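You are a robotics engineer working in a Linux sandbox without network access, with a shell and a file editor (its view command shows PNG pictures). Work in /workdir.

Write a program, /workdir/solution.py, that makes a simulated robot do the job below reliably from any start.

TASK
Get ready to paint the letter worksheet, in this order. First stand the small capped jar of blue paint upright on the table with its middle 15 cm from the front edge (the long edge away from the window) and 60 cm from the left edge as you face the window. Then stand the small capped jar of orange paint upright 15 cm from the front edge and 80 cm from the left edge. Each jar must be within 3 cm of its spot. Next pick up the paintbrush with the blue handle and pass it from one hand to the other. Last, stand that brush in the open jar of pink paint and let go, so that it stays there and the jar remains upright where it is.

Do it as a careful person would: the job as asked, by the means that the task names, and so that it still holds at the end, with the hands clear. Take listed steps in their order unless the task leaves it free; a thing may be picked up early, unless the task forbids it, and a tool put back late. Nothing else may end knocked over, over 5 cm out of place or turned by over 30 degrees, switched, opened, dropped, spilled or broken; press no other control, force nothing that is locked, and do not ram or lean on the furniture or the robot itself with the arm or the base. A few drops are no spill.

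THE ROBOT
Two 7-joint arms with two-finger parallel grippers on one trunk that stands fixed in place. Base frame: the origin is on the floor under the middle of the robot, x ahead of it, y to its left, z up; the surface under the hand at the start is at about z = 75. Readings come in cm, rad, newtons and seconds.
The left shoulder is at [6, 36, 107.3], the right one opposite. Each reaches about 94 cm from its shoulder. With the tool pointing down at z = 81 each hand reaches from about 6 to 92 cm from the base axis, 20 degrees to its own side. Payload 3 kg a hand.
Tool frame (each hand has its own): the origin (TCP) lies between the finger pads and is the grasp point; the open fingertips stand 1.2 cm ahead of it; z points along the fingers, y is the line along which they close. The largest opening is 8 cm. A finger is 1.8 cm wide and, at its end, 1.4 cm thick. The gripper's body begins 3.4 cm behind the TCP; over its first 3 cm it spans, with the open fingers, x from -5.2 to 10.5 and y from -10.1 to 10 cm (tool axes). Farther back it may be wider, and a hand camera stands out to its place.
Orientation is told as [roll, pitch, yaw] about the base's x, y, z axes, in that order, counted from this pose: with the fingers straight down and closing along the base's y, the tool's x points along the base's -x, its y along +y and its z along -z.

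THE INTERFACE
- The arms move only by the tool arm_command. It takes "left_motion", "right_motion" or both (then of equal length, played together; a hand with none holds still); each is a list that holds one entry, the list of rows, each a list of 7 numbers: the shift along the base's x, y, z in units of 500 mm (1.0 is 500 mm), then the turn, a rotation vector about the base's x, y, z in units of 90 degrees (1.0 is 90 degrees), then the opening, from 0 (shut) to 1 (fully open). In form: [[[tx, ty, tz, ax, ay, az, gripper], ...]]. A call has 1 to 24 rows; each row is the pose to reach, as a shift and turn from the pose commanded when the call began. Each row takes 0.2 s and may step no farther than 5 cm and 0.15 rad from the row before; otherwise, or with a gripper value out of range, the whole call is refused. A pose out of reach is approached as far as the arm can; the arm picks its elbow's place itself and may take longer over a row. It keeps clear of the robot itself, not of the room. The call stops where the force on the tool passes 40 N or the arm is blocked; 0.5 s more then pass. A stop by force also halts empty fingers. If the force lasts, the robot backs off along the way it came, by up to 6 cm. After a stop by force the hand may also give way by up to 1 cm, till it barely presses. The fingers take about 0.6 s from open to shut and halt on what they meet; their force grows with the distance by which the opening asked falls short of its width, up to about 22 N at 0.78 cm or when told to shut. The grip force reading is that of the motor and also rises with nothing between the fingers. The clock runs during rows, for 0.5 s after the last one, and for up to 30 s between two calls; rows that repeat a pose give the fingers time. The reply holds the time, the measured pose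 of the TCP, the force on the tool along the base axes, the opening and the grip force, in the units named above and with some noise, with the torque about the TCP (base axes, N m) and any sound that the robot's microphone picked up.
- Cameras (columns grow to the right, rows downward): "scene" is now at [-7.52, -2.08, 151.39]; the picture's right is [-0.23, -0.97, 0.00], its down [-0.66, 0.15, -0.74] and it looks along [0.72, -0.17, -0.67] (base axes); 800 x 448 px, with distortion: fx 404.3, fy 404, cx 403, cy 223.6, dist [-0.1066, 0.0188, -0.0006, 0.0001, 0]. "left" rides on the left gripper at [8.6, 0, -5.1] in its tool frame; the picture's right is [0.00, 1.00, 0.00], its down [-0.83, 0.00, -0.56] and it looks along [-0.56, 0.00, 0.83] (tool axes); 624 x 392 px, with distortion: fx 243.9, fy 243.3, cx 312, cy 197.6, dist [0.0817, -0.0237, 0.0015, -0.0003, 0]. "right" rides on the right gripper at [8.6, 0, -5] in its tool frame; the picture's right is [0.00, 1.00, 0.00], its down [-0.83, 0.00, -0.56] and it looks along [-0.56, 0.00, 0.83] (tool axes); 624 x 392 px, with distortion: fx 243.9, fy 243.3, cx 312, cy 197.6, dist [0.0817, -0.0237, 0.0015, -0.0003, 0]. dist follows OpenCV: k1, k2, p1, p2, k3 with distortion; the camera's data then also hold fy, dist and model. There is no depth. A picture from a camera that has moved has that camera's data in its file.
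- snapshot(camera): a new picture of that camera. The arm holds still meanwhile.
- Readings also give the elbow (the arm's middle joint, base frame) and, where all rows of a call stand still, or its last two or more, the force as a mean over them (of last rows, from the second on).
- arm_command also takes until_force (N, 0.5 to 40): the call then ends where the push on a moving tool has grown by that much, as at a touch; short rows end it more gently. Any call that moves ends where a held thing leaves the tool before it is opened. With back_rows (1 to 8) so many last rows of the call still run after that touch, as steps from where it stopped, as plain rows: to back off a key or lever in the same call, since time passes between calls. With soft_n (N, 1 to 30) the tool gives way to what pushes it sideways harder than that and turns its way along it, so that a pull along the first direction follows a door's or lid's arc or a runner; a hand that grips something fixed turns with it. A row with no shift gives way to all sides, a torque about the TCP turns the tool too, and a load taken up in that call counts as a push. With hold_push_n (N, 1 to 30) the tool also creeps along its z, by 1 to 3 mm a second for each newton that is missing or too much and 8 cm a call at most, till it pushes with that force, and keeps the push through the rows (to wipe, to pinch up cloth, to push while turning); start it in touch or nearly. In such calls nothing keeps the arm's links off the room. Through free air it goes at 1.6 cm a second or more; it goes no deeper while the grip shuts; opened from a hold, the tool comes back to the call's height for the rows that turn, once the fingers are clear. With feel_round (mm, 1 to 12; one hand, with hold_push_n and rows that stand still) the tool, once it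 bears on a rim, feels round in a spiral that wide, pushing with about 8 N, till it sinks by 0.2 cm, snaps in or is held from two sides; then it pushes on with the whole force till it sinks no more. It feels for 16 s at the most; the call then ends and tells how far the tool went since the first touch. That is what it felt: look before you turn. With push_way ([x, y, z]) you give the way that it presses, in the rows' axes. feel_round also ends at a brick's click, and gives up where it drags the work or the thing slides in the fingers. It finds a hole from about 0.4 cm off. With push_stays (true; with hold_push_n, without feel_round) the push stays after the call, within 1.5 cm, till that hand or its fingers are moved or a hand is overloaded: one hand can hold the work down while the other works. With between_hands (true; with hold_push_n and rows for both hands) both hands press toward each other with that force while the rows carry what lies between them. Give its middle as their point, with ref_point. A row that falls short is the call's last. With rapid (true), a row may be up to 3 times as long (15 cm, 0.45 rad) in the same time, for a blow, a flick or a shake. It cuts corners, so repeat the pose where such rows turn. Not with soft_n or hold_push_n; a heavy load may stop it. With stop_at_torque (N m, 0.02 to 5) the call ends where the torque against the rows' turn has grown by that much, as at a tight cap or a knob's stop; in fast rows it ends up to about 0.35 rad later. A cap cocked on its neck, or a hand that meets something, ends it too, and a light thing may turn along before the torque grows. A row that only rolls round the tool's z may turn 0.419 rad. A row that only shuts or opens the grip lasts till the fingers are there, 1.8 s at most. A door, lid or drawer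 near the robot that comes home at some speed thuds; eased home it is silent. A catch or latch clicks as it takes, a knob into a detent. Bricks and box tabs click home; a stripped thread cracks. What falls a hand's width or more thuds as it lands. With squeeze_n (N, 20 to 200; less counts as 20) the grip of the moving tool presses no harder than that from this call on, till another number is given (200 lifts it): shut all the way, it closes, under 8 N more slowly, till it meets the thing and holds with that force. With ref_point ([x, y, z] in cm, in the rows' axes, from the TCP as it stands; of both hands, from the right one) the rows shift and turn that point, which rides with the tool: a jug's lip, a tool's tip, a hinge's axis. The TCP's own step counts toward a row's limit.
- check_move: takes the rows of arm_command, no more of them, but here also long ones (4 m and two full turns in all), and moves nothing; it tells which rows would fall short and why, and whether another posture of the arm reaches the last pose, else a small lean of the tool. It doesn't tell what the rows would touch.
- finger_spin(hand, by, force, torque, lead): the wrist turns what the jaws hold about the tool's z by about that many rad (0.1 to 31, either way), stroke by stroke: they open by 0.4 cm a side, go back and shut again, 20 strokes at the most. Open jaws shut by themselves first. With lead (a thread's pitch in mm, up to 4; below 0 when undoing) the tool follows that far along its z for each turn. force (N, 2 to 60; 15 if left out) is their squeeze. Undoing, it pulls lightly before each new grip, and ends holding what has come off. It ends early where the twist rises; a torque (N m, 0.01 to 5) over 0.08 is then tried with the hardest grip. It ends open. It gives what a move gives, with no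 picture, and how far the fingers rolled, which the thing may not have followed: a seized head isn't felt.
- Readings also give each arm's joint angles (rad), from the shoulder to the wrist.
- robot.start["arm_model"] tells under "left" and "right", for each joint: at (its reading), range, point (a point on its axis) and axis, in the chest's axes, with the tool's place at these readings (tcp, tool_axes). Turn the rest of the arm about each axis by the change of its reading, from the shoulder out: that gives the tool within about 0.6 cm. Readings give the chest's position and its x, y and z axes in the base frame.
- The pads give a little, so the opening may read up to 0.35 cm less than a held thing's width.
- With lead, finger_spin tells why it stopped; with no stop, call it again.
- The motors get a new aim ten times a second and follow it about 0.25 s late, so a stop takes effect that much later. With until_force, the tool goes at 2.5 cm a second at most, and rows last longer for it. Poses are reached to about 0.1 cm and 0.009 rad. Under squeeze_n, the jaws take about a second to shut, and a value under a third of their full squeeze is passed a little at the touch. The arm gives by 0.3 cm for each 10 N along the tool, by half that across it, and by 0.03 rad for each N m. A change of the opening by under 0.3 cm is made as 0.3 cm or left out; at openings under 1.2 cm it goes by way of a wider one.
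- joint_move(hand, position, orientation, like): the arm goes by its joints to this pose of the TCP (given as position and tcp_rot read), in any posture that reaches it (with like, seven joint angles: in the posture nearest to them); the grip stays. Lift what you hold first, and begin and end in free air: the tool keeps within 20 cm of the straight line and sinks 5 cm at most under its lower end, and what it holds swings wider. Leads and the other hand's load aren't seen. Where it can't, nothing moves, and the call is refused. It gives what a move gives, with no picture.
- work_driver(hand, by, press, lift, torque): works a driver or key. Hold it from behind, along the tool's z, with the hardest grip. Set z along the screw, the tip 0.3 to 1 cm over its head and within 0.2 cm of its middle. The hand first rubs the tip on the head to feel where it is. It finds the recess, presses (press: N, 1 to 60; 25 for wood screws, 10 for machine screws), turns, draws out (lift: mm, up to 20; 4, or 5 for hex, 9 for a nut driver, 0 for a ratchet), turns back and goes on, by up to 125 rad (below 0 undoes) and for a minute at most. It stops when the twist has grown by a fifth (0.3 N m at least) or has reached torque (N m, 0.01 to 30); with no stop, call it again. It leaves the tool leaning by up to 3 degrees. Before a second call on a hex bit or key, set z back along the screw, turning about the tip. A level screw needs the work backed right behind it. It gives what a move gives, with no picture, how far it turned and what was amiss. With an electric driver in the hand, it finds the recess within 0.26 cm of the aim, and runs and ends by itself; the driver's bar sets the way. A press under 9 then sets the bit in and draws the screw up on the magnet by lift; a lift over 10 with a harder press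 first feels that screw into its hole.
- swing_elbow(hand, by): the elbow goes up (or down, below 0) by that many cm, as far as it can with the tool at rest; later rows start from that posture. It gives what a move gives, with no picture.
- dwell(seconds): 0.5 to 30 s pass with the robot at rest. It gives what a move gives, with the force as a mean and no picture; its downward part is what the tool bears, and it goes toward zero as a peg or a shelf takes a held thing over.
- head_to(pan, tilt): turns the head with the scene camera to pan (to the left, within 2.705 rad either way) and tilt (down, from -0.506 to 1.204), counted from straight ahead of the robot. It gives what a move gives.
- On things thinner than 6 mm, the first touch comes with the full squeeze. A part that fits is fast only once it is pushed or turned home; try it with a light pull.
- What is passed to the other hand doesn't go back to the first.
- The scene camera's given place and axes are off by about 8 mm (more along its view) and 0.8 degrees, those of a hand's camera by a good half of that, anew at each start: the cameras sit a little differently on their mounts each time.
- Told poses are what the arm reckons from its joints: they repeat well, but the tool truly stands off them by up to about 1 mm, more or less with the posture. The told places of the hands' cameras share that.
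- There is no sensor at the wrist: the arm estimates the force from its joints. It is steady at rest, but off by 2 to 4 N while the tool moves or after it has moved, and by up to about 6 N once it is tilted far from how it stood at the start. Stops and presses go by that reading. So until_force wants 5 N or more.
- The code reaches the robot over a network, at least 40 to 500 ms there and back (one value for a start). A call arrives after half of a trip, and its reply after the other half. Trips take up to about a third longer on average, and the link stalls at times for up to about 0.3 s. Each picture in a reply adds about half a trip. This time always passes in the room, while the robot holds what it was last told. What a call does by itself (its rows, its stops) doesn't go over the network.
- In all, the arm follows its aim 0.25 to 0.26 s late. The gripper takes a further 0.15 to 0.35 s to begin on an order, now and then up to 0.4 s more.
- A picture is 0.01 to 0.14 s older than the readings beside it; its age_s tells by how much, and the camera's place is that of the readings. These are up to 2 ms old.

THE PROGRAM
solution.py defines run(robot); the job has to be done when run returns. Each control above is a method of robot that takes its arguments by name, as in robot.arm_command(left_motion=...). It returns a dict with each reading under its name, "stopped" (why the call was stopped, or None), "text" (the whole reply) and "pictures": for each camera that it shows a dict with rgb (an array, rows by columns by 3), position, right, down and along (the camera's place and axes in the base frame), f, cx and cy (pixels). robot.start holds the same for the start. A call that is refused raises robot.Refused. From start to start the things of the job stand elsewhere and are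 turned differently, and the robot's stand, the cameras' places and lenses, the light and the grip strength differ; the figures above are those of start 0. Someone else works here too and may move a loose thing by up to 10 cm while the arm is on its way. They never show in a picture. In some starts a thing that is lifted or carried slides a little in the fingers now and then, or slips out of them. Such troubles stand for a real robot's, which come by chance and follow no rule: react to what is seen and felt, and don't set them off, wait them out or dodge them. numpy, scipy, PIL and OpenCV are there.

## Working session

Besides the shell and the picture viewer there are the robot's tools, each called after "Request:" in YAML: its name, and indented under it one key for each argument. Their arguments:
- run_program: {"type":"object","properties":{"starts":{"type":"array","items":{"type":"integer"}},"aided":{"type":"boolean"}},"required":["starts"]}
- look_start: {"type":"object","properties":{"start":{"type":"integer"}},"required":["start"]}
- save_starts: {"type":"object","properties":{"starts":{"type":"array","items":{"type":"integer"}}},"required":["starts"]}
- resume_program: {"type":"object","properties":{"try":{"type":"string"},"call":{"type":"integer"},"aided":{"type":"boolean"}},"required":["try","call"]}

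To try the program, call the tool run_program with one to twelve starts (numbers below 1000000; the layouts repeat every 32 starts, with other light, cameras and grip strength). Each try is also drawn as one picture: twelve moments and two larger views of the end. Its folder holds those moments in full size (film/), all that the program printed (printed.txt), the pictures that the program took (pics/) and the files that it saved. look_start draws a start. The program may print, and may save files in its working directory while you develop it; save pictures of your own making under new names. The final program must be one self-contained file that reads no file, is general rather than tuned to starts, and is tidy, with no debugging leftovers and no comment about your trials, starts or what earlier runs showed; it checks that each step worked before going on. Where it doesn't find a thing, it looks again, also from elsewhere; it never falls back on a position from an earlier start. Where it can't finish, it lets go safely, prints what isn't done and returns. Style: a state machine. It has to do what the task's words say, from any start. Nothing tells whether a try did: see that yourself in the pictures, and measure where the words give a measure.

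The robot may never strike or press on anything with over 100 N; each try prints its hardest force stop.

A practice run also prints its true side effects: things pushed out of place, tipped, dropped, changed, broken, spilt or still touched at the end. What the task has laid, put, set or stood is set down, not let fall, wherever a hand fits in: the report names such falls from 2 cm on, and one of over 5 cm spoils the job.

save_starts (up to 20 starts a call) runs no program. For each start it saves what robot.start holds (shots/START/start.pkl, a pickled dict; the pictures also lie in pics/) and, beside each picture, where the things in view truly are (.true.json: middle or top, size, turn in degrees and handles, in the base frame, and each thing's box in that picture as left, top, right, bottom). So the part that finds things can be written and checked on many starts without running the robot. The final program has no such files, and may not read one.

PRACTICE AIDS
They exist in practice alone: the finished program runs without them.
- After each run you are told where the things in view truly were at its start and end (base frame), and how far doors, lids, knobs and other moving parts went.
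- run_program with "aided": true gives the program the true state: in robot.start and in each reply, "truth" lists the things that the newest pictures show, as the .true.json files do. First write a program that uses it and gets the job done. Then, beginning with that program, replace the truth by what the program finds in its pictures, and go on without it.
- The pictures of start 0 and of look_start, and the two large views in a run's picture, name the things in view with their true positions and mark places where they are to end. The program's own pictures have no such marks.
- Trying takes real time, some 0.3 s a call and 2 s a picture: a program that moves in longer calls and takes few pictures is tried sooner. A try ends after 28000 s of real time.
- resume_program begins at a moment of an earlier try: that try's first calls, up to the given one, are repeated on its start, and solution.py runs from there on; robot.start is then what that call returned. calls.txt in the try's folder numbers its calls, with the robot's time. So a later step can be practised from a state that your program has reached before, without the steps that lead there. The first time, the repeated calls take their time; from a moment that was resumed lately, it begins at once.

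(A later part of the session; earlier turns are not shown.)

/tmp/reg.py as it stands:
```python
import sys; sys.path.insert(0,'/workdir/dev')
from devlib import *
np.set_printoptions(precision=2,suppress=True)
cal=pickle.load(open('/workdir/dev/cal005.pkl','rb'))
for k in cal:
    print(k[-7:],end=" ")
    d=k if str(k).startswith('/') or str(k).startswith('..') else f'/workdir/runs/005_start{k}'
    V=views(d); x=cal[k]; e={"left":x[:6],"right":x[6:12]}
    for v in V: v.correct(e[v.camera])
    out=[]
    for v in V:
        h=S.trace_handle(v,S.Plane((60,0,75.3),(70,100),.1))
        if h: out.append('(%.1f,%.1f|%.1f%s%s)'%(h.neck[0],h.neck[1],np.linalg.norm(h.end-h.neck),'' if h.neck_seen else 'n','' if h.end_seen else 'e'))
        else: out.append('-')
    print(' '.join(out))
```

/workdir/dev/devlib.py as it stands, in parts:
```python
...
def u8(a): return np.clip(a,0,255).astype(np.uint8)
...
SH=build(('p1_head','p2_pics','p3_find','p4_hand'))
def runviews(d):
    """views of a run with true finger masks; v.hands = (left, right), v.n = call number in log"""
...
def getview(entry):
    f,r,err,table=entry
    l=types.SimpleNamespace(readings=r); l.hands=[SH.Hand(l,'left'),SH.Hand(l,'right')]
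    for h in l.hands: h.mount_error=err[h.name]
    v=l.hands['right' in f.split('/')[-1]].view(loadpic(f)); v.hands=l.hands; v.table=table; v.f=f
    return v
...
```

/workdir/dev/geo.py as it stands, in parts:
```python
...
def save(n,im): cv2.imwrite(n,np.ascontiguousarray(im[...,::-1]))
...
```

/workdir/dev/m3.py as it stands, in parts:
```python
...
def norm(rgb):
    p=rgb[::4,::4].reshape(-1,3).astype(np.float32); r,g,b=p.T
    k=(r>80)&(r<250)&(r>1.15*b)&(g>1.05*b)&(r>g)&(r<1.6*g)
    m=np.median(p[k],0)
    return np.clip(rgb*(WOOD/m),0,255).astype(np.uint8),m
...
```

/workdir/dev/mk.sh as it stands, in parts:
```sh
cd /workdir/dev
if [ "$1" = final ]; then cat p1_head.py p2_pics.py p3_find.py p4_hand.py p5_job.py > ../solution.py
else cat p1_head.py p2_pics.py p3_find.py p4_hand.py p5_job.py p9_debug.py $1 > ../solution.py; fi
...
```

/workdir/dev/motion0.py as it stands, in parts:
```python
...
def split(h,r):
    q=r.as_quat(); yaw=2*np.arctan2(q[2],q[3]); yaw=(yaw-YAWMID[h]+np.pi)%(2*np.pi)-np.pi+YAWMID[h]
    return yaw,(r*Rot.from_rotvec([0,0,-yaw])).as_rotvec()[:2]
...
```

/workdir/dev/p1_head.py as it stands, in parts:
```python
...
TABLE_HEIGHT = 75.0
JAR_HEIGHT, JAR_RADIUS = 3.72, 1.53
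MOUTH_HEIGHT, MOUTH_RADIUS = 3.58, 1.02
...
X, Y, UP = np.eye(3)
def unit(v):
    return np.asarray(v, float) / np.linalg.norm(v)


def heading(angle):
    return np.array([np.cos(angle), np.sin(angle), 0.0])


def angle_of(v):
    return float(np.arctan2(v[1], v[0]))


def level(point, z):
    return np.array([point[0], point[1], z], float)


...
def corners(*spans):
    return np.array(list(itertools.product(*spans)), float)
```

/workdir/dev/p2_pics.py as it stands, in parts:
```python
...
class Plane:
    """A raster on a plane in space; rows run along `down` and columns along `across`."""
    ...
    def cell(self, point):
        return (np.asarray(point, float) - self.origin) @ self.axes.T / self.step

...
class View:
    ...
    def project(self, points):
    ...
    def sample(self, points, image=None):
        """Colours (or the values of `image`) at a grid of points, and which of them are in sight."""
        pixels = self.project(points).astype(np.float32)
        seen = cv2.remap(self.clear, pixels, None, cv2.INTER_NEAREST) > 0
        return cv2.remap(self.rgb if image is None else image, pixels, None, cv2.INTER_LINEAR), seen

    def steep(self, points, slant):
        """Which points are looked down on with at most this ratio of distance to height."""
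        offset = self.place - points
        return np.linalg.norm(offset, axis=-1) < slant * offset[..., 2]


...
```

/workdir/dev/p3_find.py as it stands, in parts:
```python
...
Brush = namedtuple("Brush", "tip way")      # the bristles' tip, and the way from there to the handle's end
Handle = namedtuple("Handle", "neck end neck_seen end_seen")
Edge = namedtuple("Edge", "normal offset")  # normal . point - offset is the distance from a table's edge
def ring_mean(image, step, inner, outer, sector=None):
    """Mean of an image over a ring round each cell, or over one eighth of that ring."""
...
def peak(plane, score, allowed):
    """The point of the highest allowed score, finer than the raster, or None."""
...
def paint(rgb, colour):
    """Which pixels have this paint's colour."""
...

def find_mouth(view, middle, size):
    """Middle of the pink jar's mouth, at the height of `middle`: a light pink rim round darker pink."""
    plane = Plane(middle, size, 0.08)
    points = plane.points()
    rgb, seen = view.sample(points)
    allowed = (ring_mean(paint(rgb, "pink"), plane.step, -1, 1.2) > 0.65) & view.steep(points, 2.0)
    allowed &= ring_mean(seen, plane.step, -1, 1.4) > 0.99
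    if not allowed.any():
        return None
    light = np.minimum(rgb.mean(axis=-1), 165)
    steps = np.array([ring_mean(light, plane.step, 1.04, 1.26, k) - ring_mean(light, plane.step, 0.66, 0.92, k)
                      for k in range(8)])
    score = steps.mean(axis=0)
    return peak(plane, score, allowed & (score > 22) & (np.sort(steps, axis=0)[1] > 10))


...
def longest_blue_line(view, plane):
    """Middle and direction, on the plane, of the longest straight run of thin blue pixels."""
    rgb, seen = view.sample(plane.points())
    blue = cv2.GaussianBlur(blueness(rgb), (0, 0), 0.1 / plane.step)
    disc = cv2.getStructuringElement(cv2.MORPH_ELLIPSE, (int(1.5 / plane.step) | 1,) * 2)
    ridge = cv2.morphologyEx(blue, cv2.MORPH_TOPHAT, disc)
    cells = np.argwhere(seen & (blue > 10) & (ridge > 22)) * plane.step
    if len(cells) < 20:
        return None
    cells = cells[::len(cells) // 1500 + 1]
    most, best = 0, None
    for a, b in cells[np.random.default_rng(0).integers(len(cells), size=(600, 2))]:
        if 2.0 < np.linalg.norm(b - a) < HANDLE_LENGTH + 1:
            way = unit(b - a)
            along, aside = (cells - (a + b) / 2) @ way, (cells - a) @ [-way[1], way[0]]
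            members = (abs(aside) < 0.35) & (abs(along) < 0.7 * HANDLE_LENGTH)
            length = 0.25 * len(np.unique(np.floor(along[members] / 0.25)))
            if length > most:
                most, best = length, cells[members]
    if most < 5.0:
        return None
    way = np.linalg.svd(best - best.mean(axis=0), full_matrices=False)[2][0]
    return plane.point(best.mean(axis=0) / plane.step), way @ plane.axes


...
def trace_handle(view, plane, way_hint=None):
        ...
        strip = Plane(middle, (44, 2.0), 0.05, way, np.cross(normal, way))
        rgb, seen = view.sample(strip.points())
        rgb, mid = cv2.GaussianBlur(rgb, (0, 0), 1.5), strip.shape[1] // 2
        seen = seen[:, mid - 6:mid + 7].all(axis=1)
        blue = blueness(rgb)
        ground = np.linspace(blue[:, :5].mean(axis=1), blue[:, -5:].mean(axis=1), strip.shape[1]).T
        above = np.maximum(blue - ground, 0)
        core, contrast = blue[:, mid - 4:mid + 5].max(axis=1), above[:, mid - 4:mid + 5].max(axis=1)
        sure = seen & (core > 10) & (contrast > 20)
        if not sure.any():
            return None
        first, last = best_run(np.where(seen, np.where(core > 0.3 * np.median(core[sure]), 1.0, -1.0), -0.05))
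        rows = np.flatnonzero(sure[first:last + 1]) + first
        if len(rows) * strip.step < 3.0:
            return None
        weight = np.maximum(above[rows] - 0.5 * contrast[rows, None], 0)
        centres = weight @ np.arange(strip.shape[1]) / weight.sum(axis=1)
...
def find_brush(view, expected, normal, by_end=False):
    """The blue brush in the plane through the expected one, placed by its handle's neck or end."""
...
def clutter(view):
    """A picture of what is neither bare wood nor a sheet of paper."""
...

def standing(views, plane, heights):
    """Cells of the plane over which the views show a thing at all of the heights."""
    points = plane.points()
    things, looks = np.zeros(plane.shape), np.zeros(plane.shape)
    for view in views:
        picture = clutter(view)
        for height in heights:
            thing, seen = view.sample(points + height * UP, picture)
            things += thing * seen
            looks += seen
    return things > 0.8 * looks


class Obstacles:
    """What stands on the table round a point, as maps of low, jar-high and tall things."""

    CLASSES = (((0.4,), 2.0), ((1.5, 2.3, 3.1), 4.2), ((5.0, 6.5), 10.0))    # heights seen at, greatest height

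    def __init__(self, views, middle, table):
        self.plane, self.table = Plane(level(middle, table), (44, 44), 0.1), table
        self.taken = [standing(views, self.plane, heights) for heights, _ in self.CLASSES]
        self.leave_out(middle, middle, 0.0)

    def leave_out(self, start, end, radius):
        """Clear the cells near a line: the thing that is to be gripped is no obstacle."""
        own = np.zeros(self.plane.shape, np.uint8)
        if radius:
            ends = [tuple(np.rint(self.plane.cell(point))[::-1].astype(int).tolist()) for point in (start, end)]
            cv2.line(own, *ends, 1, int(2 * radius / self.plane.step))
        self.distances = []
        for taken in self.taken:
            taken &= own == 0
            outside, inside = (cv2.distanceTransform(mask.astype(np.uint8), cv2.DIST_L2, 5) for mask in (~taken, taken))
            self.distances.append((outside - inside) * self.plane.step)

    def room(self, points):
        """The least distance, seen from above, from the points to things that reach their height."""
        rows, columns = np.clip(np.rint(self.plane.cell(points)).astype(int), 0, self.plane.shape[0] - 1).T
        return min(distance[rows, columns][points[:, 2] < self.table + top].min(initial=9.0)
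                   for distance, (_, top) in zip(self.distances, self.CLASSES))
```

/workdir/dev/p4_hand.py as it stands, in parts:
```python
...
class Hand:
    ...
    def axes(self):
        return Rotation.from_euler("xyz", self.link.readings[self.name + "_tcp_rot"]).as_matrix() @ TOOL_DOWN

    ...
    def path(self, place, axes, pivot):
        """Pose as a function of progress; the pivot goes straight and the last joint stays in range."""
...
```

View /tmp/z.png

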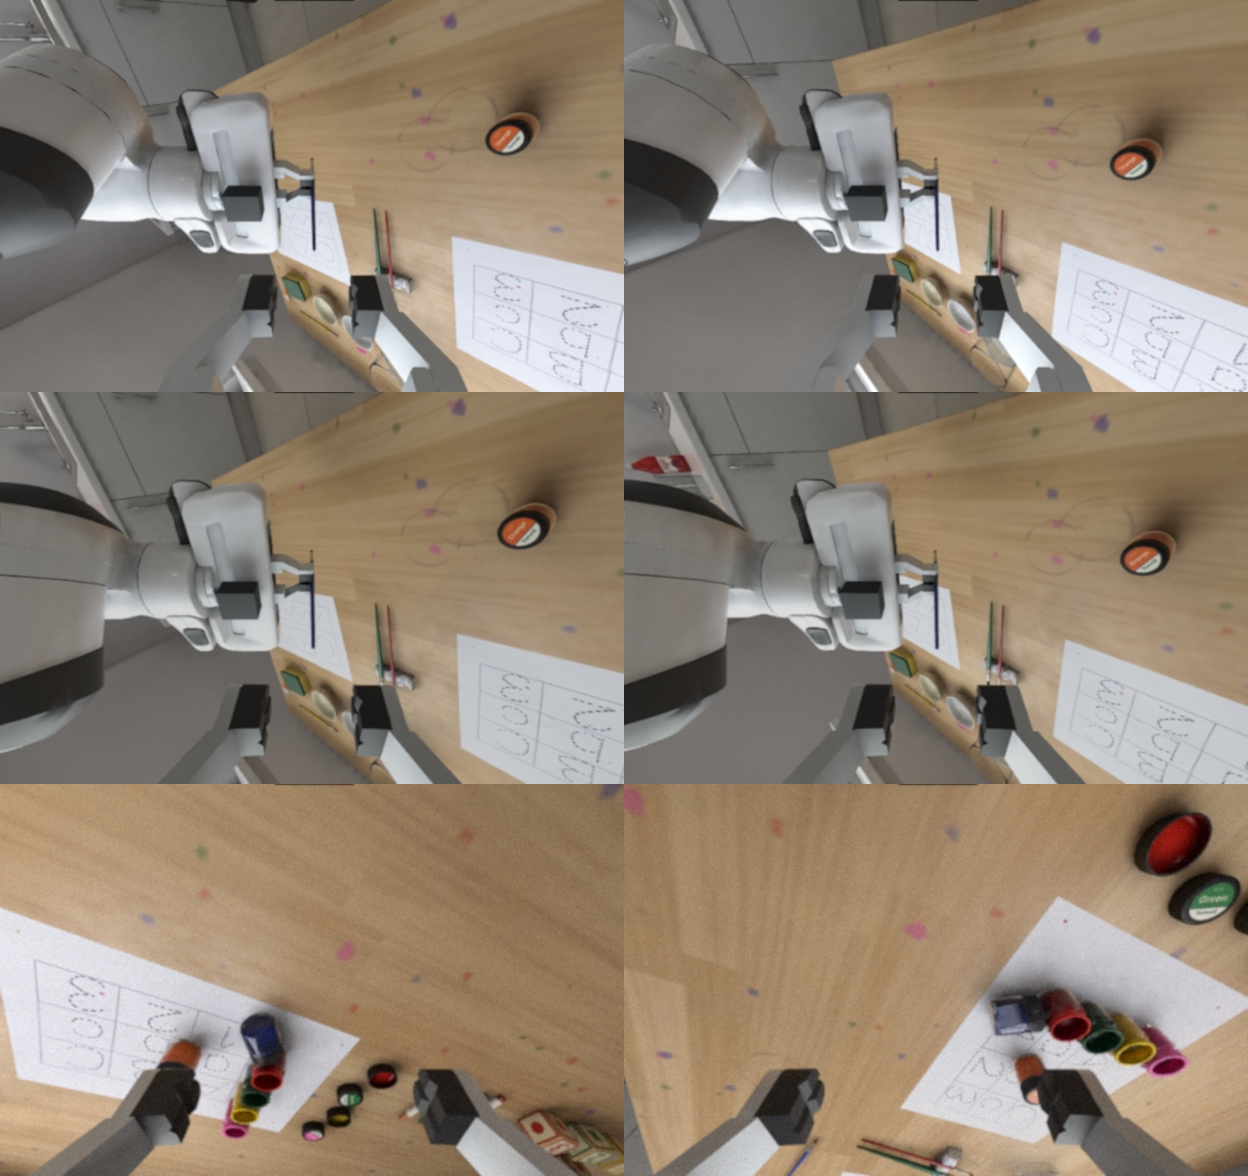

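```bash
cd /workdir/dev; cat > reg_held.py <<'E'
import sys,re
from devlib import *
S=SH
def arr(t): return [np.array([float(x) for x in m.split(',')]) for m in re.findall(r'array\(\[([^\]]*)\]',t)]
for d in sorted(sum([glob.glob('/workdir/runs/'+a) for a in sys.argv[1:]],[])):
    E=runviews(d); L=open(d+'/log.txt').read().split('\n'); out=[]
    for i,l in enumerate(L):
        if l!='>> measure_held': continue
        n=int(L[i+1].split()[0]); v=getview(E[n]); left='left' in L[i+1]; H=v.hands[1 if left else 0]
        if L[i+2].startswith('Brush'): tip,way=arr(L[i+2]); way=S.unit(way)
        elif left: tip,way=np.array([7.5,0,.9]),-S.X
        else: tip,way=np.array([0,0,16.2]),-S.UP
        b=S.find_brush(v,S.Brush(H.place+H.axes@tip,H.axes@way),H.axes[:,1],left)
        out.append(('' if L[i+2].startswith('Brush') else '*')+('NONE' if b is None else '%.1f,%.1f'%tuple(((b.tip-H.place)@H.axes)[[0,2]])))
    print(d[14:],' | '.join(out))
E
sed -i 's/(blue > 10) & (ridge > 22)/(blue > 9) \& (ridge > 12)/; s/(core > 10) & (contrast > 20)/(core > 9) \& (contrast > 12)/' p3_find.py; python3 reg_held.py '009_*'; python3 /tmp/reg.py
```

```text
009_start0 
009_start1 8.2,0.8 | 8.2,0.9 | 0.0,16.3 | -0.1,16.5 | 0.0,16.3
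009_start10 *7.8,1.0 | 7.0,1.0 | 7.3,1.0 | 0.0,16.6 | -0.1,16.7 | -0.1,16.7
009_start11 
009_start2 7.4,0.8 | 7.2,0.7 | 0.0,16.1 | 0.1,16.3 | 0.0,16.2
009_start3 
009_start4 *7.3,0.7 | *7.3,0.8 | *7.2,0.8 | *7.2,0.7 | *7.2,0.8 | *7.2,0.8 | *7.2,0.7 | *6.3,0.8 | *7.3,0.7
009_start5 11.0,1.2 | 11.0,1.1 | -0.2,16.2 | -0.1,16.3 | -0.1,16.3
009_start6 7.3,1.0 | 7.2,0.9 | 0.0,16.0 | -0.0,16.2 | 0.0,16.1
009_start7 7.4,0.8 | 7.4,0.8 | 0.0,16.1 | -0.0,16.2 | 0.0,16.1
009_start8 5.7,-0.6 | 5.6,-0.7 | 0.2,16.0 | 0.1,16.3 | 0.1,16.1
009_start9 -6.2,0.8 | -6.1,0.8 | -0.1,16.3 | -0.0,16.3 | -0.0,16.2
_start0 (63.2,-12.0|9.0n) (71.6,-11.4|15.5) (72.2,-10.4|16.1) - (72.3,-12.7|16.2) - (71.1,-12.5|14.8) (66.2,-12.2|4.5ne) (71.8,-12.8|12.5e) (72.1,-11.5|16.1) (71.9,-11.0|15.8) (68.1,-11.4|12.0n) (71.5,-11.3|15.4) (71.8,-11.6|15.7)
start18 (42.6,-10.5|12.8n) (48.1,-10.3|7.4n) (40.7,-10.4|14.7) - (40.7,-10.5|14.7) (40.8,-10.5|14.6) (40.6,-10.5|14.9n) (40.6,-10.6|9.6e) - (41.4,-10.5|14.0n) (40.6,-10.5|14.8) (40.5,-10.5|15.0) (40.6,-10.5|14.9) -
start21 - - (51.3,-7.0|15.2) - (51.2,-7.6|8.1e) (47.8,-17.3|10.8) (51.1,-7.5|14.4) (51.1,-7.9|14.1n) - (51.2,-7.3|14.8) (51.2,-7.3|13.6e) (51.1,-7.4|14.7) (51.2,-7.3|14.8) -
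start28 - (48.5,-27.4|6.3e) (48.6,-27.4|11.6e) - - (48.6,-27.4|14.4) (48.5,-27.4|5.1e) (48.5,-27.5|4.6e) - (48.6,-27.3|6.9e) - (48.4,-27.3|14.5) - -
_start8 (77.6,-1.5|14.1) (77.7,-1.4|14.3) (77.7,-1.2|14.0) - (78.9,2.5|10.3n) (77.6,-1.5|14.7) - (77.6,-1.6|8.3e) (77.6,-1.5|14.5) (77.7,-1.4|7.4e) (77.7,-1.4|14.3) - (77.7,-1.4|9.4e) (77.7,-1.4|5.8e)
_start9 - (72.2,-24.6|14.8) (72.2,-24.6|14.9) - (72.2,-24.6|10.4e) - (68.2,-24.9|10.7n) - - (72.3,-24.6|14.9) - (62.8,-25.1|5.5n) (72.2,-24.6|14.9) (72.2,-24.6|14.9)
```

```bash
cd /workdir/dev; python3 - <<'E'
s=open('p3_find.py').read()
s=s[:s.index('def standing(')]+'''class Obstacles:
    """What stands on the table round a point, as maps of low, jar-high and tall things. A cell is
    taken at some height if every view shows a thing there."""

    TOPS = (2.0, 4.2, 10.0)

    def __init__(self, views, middle, table):
        self.plane, self.table = Plane(level(middle, table), (44, 44), 0.07), table
        points, pictures = self.plane.points(), [clutter(view) for view in views]

        def taken(*heights):
            samples = [view.sample(points + height * UP, picture)
                       for view, picture in zip(views, pictures) for height in heights]
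            return sum(thing * seen for thing, seen in samples) > 0.8 * sum(seen for _, seen in samples)
        self.maps = [np.any([taken(height) for height in np.arange(0.3, 1.6, 0.3)], axis=0),
                     taken(1.5, 2.3, 3.1), taken(5.0, 6.5)]
        self.distances = None

    def redraw(self, start, end, blurred, true):
        """Replace the outline of the thing to be gripped, a line `blurred` wide to each side, by its true one."""
        ends = [tuple(np.rint(self.plane.cell(point))[::-1].astype(int).tolist()) for point in (start, end)]
        self.distances = []
        for taken in self.maps:
            taken = cv2.line(taken.astype(np.uint8), *ends, 0, int(2 * blurred / self.plane.step))
            if true and not self.distances:
                cv2.line(taken, *ends, 1, int(2 * true / self.plane.step))
            outside, inside = (cv2.distanceTransform(mask, cv2.DIST_L2, 5) for mask in (1 - taken, taken))
            self.distances.append((outside - inside) * self.plane.step)

    def room(self, points):
        """The least distance, seen from above, from the points to things that reach their height."""
        rows, columns = np.clip(np.rint(self.plane.cell(points)).astype(int), 0, self.plane.shape[0] - 1).T
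        return min(distance[rows, columns][points[:, 2] < self.table + top].min(initial=9.0)
                   for distance, top in zip(self.distances, self.TOPS))


'''
open('p3_find.py','w').write(s)
E
cat > maps.py <<'E'
import sys,re
from devlib import *
S=SH; ims=[]
for a in sys.argv[1:]:
    d,state,k=a.split(':'); d='/workdir/runs/'+d; E=runviews(d); L=open(d+'/log.txt').read().split('\n')
    i=[i for i,l in enumerate(L) if l=='>> '+state][int(k)]
    ns=[int(l.split()[0]) for l in L[:i] if 'snapshot' in l][-2:]
    V=[getview(E[n]) for n in ns]; h=V[0].hands[V[0].camera=='right']
    mid=np.mean([v.hands[v.camera=='right'].place for v in V],axis=0)
    o=S.Obstacles(V,mid,V[0].table)
    rgb,seen=V[0].sample(o.plane.points()+S.UP); im=u8(rgb)//2
    for m,c in zip(o.maps,[(0,255,0),(255,255,0),(255,0,0)]): im[m]=im[m]//2+np.array(c,np.uint8)//2
    ims.append(cv2.resize(im[::-1,::-1],(520,520),interpolation=cv2.INTER_AREA))
while len(ims)%3: ims.append(ims[0]*0)
save('/tmp/z.png',np.vstack([np.hstack(ims[i:i+3]) for i in range(0,len(ims),3)]))
E
python3 maps.py 009_start0:pick_brush:0 009_start11:pick_brush:0 009_start5:pick_brush:0 009_start8:pick_brush:0 009_start3:pick_jar:0 009_start1:pick_jar:1
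```

```text
(no output)
```

View /tmp/z.png

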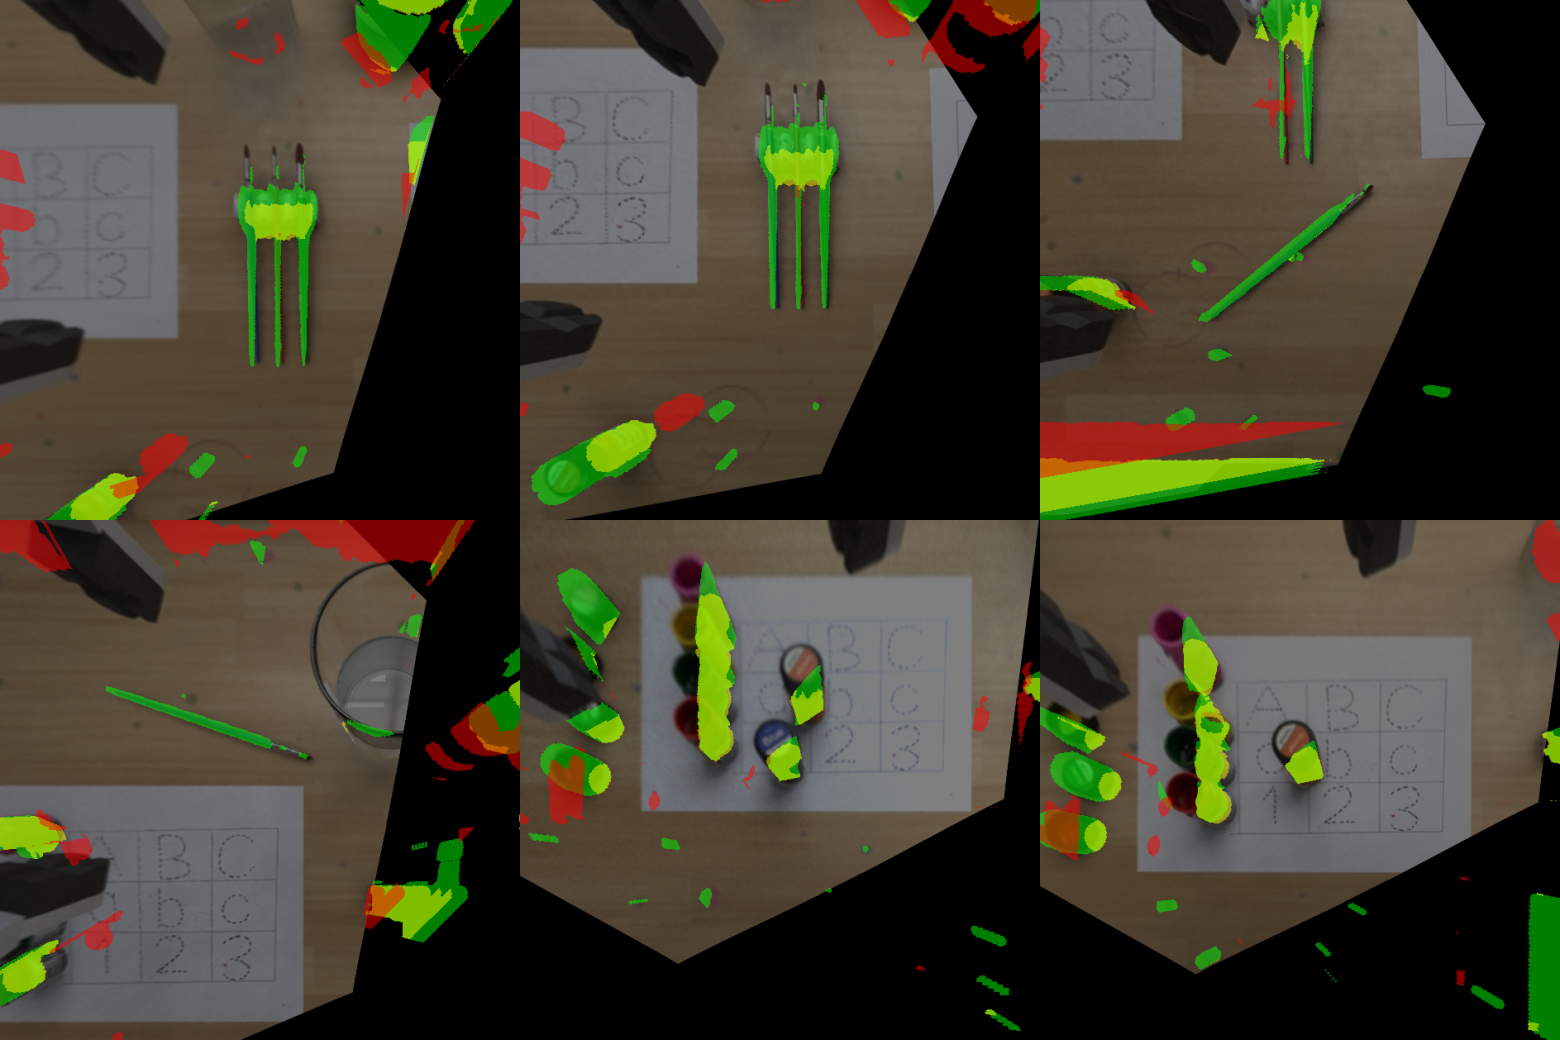

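```bash
cd /workdir/dev; cat > /tmp/d.py <<'E'
import sys; sys.path.insert(0,'/workdir/dev')
from devlib import *
S=SH; E=runviews('/workdir/runs/009_start3'); ims=[]
def crop(v,p,h=30):
    u=v.project(np.array([p]))[0].astype(int)
    if not(h<u[0]<624-h and h<u[1]<392-h): return
    ims.append(cv2.resize(u8(v.rgb[u[1]-h:u[1]+h,u[0]-h:u[0]+h]),(300,300),interpolation=cv2.INTER_CUBIC))
for n in list(E)[12:26]:
    v=getview(E[n]); crop(v,(65.7,11.4,76.6))
ims=ims[:8]
for d,n,p in [('009_start0',65,(44.4,1.7,76.8)),('008_start18',93,(39.1,21.9,76.8)),('008_start18',86,(39.1,1.9,76.8)),('008_start18',24,(62.2,10.7,76.8))]:
    E=runviews('/workdir/runs/'+d); crop(getview(E[n]),p)
while len(ims)%4: ims.append(ims[0]*0)
save('/tmp/z.png',np.vstack([np.hstack(ims[i:i+4]) for i in range(0,len(ims),4)]))
E
python3 /tmp/d.py
```

```text
(no output)
```

View /tmp/z.png

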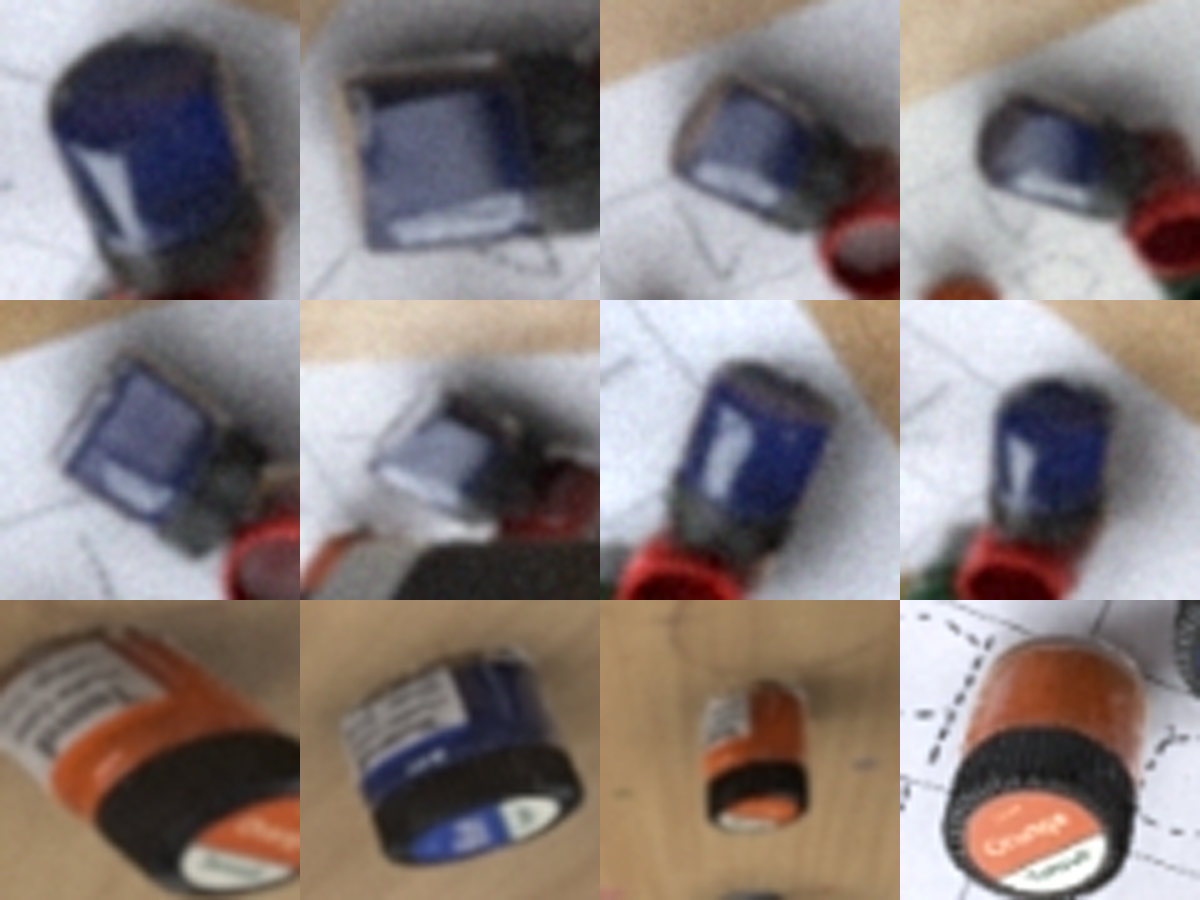

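```bash
cd /workdir/dev; python3 - <<'E'
s=open('p3_find.py').read()
s=s.replace('''def find_mouth(view''','''def find_lying_jar(views, colour, middle, size):
    """A capped jar on its side, its axis at the height of `middle`: round each patch of the paint's
    colour, a black cap and a body that is paint or label are tried in all places and directions."""
    plane, pictures = Plane(middle, size, 0.2), []
    for view in views:
        rgb = cv2.GaussianBlur(view.rgb, (0, 0), 0.8)
        painted = paint(rgb, colour)
        black = (rgb.max(axis=-1) < 85) & (np.ptp(rgb, axis=-1) < 22) & ~painted
        pictures.append(np.dstack([black, painted, clutter(view) * ~black]).astype(np.float32))
    points = plane.points()
    patches = sum(ring_mean(view.sample(points, picture)[0][..., 1] * view.steep(points, 1.8), plane.step, -1, 1.5)
                  for view, picture in zip(views, pictures)) / len(views)

    def fit(seed, angles, reach, step):
        places = Plane(seed, (2 * reach,) * 2, step).points().reshape(-1, 1, 3)
        along, across = corners(np.linspace(-1.7, 1.7, 9), np.linspace(-0.92, 0.92, 7)).T
        on_cap = along > JAR_HEIGHT / 2 - CAP_HEIGHT
        scores = []
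        for axis in map(heading, angles):
            shares = []
            for view, picture in zip(views, pictures):
                aside = unit(np.cross(view.place - seed, axis))
                skin = np.outer(across, aside) + np.outer(np.sqrt(1 - across ** 2), np.cross(axis, aside))
                values, seen = view.sample(places + np.outer(along, axis) + JAR_RADIUS * skin, picture)
                values *= seen[..., None]
                shares.append(0.45 * values[:, on_cap, 0].mean(axis=1) + values[:, ~on_cap].mean(axis=1) @ [0, 0.3, 0.25])
            scores.append((np.mean(shares, axis=0) + np.min(shares, axis=0)) / 2)
        scores = np.array(scores)
        weight = np.maximum(scores - 0.97 * scores.max(), 0) + 1e-12
        return scores.max(), Jar(weight.sum(axis=0) @ places[:, 0] / weight.sum(),
                                 unit(weight.sum(axis=1) @ np.array([heading(angle) for angle in angles])))

    for _ in range(3):
        seed = peak(plane, patches, patches > 0.18)
        if seed is None:
            break
        patches[np.linalg.norm(points - seed, axis=-1) < 3.0] = 0
        _, jar = fit(seed, np.arange(0, 2 * np.pi, np.pi / 12), 2.1, 0.3)
        score, jar = fit(jar.middle, angle_of(jar.axis) + np.linspace(-0.4, 0.4, 13), 0.6, 0.1)
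        DEBUG.append(score)
        if score > 0.62:
            return jar
    return None


def find_glass(views, middle, size):
    """Middle of the water glass's rim, at the height of `middle`: a thin ring that stands out in all views."""
    plane = Plane(middle, size, 0.15)
    points, total, looks = plane.points(), 0.0, 0.0
    for view in views:
        rgb, seen = view.sample(points)
        grey = rgb.mean(axis=-1)
        lines = np.minimum(abs(grey - cv2.medianBlur(grey, 5)), 25)
        usable = (ring_mean(seen, plane.step, -1, GLASS_RADIUS + 0.4) > 0.97) & view.steep(points, 2.2)
        sectors = [ring_mean(lines, plane.step, GLASS_RADIUS - 0.15, GLASS_RADIUS + 0.15, k) for k in range(8)]
        total, looks = total + usable * np.sort(sectors, axis=0)[2], looks + usable
    score = total / np.maximum(looks, 2)
    DEBUG.append(score)
    return peak(plane, score, score > 4)


def find_mouth(view''')
s=s.replace('''Handle = namedtuple''','''DEBUG = []
Jar = namedtuple("Jar", "middle axis")      # the axis points from the bottom to the cap
Handle = namedtuple''')
open('p3_find.py','w').write(s)
s=open('p1_head.py').read()
s=s.replace("JAR_HEIGHT, JAR_RADIUS = 3.72, 1.53","JAR_HEIGHT, JAR_RADIUS, CAP_HEIGHT = 3.72, 1.53, 1.15\nGLASS_HEIGHT, GLASS_RADIUS = 9.2, 3.5")
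open('p1_head.py','w').write(s)
E
cat > /tmp/d.py <<'E'
import sys; sys.path.insert(0,'/workdir/dev')
from devlib import *
S=SH; E=runviews('/workdir/runs/009_start3'); ns=list(E)
for a in range(12,22):
    V=[getview(E[n]) for n in ns[a:a+2]]; t=time.time(); S.DEBUG.clear()
    print(ns[a],S.find_lying_jar(V,'blue',np.array([62,10,76.55]),(24,24)),np.round(S.DEBUG,2),end=' '); S.DEBUG.clear()
    j=S.find_lying_jar(V[:1],'blue',S.level(V[0].place,76.55),(70,70)); print(j and j.middle,np.round(S.DEBUG,2),round(time.time()-t,1))
E=runviews('/workdir/runs/009_start8'); ns=list(E); V=[getview(E[n]) for n in ns[:9]]
ims=[]
for z in (8.8,9.2,9.6):
  row=[]
  for v in V[1:]+[getview(E[ns[19]])]:
    pl=S.Plane((80,-11.5,75+z),(14,14),.07); rgb,seen=v.sample(pl.points()); row.append(u8(rgb))
  ims.append(np.hstack(row))
save('/tmp/z.png',np.vstack(ims))
E
python3 /tmp/d.py
```

```text
36 Jar(middle=array([65.94, 11.58, 76.55]), axis=array([0.71, 0.71, 0.  ])) [0.76] [66.03 11.41 76.55] [0.86] 0.4
38 Jar(middle=array([65.84, 11.76, 76.55]), axis=array([0.66, 0.75, 0.  ])) [0.75] [65.86 11.85 76.55] [0.77] 0.4
40 Jar(middle=array([65.75, 11.65, 76.55]), axis=array([0.62, 0.79, 0.  ])) [0.69] [65.71 11.74 76.55] [0.77] 0.4
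42 Jar(middle=array([65.81, 11.56, 76.55]), axis=array([0.63, 0.78, 0.  ])) [0.71] [65.7  11.58 76.55] [0.68] 0.4
44 None [0.21] [65.85 11.69 76.55] [0.83] 0.4
46 None [] None [0.19 0.19 0.18] 0.4
48 None [0.17] None [0.2  0.19] 0.4
50 Jar(middle=array([65.87, 11.66, 76.55]), axis=array([0.63, 0.77, 0.  ])) [0.66] [65.88 12.91 76.55] [0.69] 0.4
52 Jar(middle=array([65.98, 11.38, 76.55]), axis=array([0.73, 0.69, 0.  ])) [0.82] None [0.3 0.3 0.3] 0.4
54 Jar(middle=array([65.95, 11.4 , 76.55]), axis=array([0.74, 0.67, 0.  ])) [0.81] [65.97 11.35 76.55] [0.81] 0.4
```

View /tmp/z.png

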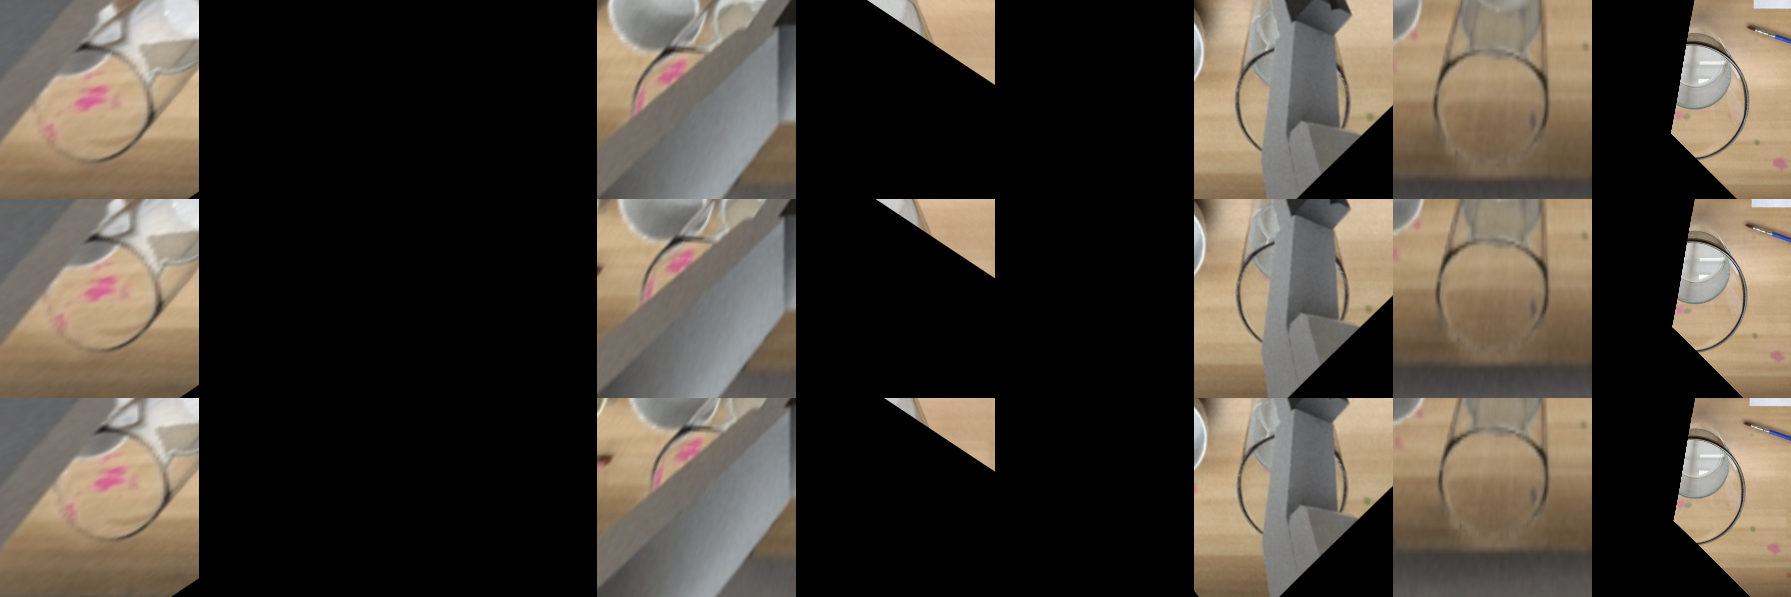

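```bash
cd /workdir/dev; python3 - <<'E'
s=open('p3_find.py').read()
a=s.index('def find_glass'); b=s.index('def find_mouth')
s=s[:a]+'''def find_glass(views, middle, size):
    """Middle of the water glass's rim, at the height of `middle`: a thin dark ring, pieced together
    from the parts that the views show."""
    plane = Plane(middle, size, 0.15)
    points, dark, looks = plane.points(), 0.0, 0.0
    for view in views:
        lines = cv2.morphologyEx(view.rgb.mean(axis=-1), cv2.MORPH_BLACKHAT, np.ones((7, 7), np.uint8))
        lines, seen = view.sample(points, np.clip((lines - 8) / 25, 0, 1))
        seen &= view.steep(points, 2.6)
        dark, looks = dark + lines * seen, looks + seen

    def darkness(radius, sector):
        ring = (plane.step, radius - 0.15, radius + 0.15, sector)
        return ring_mean(dark, *ring) / np.maximum(ring_mean(looks, *ring), 1)
    steps = [darkness(GLASS_RADIUS, k) - np.maximum(darkness(GLASS_RADIUS - 0.7, k), darkness(GLASS_RADIUS + 0.7, k))
             for k in range(8)]
    score = np.sort(steps, axis=0)[1:6].mean(axis=0)
    DEBUG.append(score)
    return peak(plane, score, score > 0.05)


'''+s[b:]
open('p3_find.py','w').write(s)
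E
sed -i 's/GLASS_RADIUS = 9.2, 3.5/GLASS_RADIUS = 9.3, 3.9/' p1_head.py
cat > /tmp/d.py <<'E'
import sys; sys.path.insert(0,'/workdir/dev')
from devlib import *
S=SH
for d in sorted(glob.glob('/workdir/runs/009*')):
    E=runviews(d); ns=list(E); V=[getview(E[n]) for n in ns[:9]]; print(d[-7:],end=' ')
    for H,R in [(9.3,3.9),(9.3,3.75),(9.0,3.9),(9.6,3.9)]:
        S.GLASS_RADIUS=R; t=time.time()
        g=S.find_glass(V,np.array([68,-5,75+H]),(60,80)); sc=S.DEBUG[-1].copy(); m=sc.max(); r,c=np.unravel_index(sc.argmax(),sc.shape); sc[max(r-15,0):r+15,max(c-15,0):c+15]=0
        print(g if g is None else g[:2],'%.2f/%.2f'%(m,sc.max()),end=' ')
    print(round(time.time()-t,1))
E
python3 /tmp/d.py
```

```text
_start0 [ 84.93 -11.45] 0.36/0.03 [ 84.85 -11.45] 0.22/0.03 [ 85.32 -11.62] 0.32/0.05 [ 84.44 -11.4 ] 0.22/0.04 0.7
_start1 [ 89.76 -16.78] 0.06/0.04 [ 89.6  -16.76] 0.06/0.06 [ 90.22 -16.84] 0.06/0.04 [ 89.33 -16.72] 0.06/0.05 0.6
start10 [ 84.7  -16.36] 0.43/0.04 [ 84.57 -16.29] 0.36/0.03 [ 85.15 -16.43] 0.49/0.04 [ 84.21 -16.25] 0.34/0.03 0.7
start11 [ 84.84 -21.45] 0.16/0.07 [ 84.78 -21.3 ] 0.17/0.07 [ 85.3  -21.58] 0.15/0.06 [ 84.42 -21.32] 0.12/0.06 0.7
_start2 None 0.03/0.03 None 0.04/0.03 None 0.04/0.04 None 0.04/0.03 0.7
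_start3 [ 89.6  -16.47] 0.05/0.04 [ 89.43 -16.51] 0.05/0.05 [ 90.05 -16.56] 0.06/0.03 [ 89.15 -16.39] 0.05/0.03 0.7
_start4 [ 84.87 -16.43] 0.17/0.03 [ 84.65 -16.4 ] 0.17/0.06 [ 85.3  -16.54] 0.16/0.03 [ 84.32 -16.21] 0.12/0.04 0.6
_start5 [ 84.82 -21.44] 0.09/0.04 [ 84.53 -21.35] 0.09/0.06 [ 85.32 -21.51] 0.10/0.05 [ 84.08 -21.22] 0.09/0.05 0.6
_start6 [ 70.43 -25.25] 0.05/0.04 None 0.04/0.04 [ 70.56 -25.4 ] 0.05/0.03 None 0.04/0.04 0.6
_start7 [ 84.73 -16.31] 0.14/0.03 [ 84.55 -16.29] 0.13/0.04 [ 85.1  -16.43] 0.12/0.04 [ 84.22 -16.08] 0.13/0.03 0.6
_start8 [ 79.61 -11.4 ] 0.36/0.08 [ 79.43 -11.45] 0.24/0.06 [ 80.05 -11.58] 0.43/0.06 [ 79.15 -11.37] 0.21/0.08 0.6
_start9 [ 84.89 -16.4 ] 0.36/0.05 [ 84.79 -16.32] 0.30/0.05 [ 85.38 -16.49] 0.32/0.05 [ 84.38 -16.27] 0.24/0.05 0.6
```

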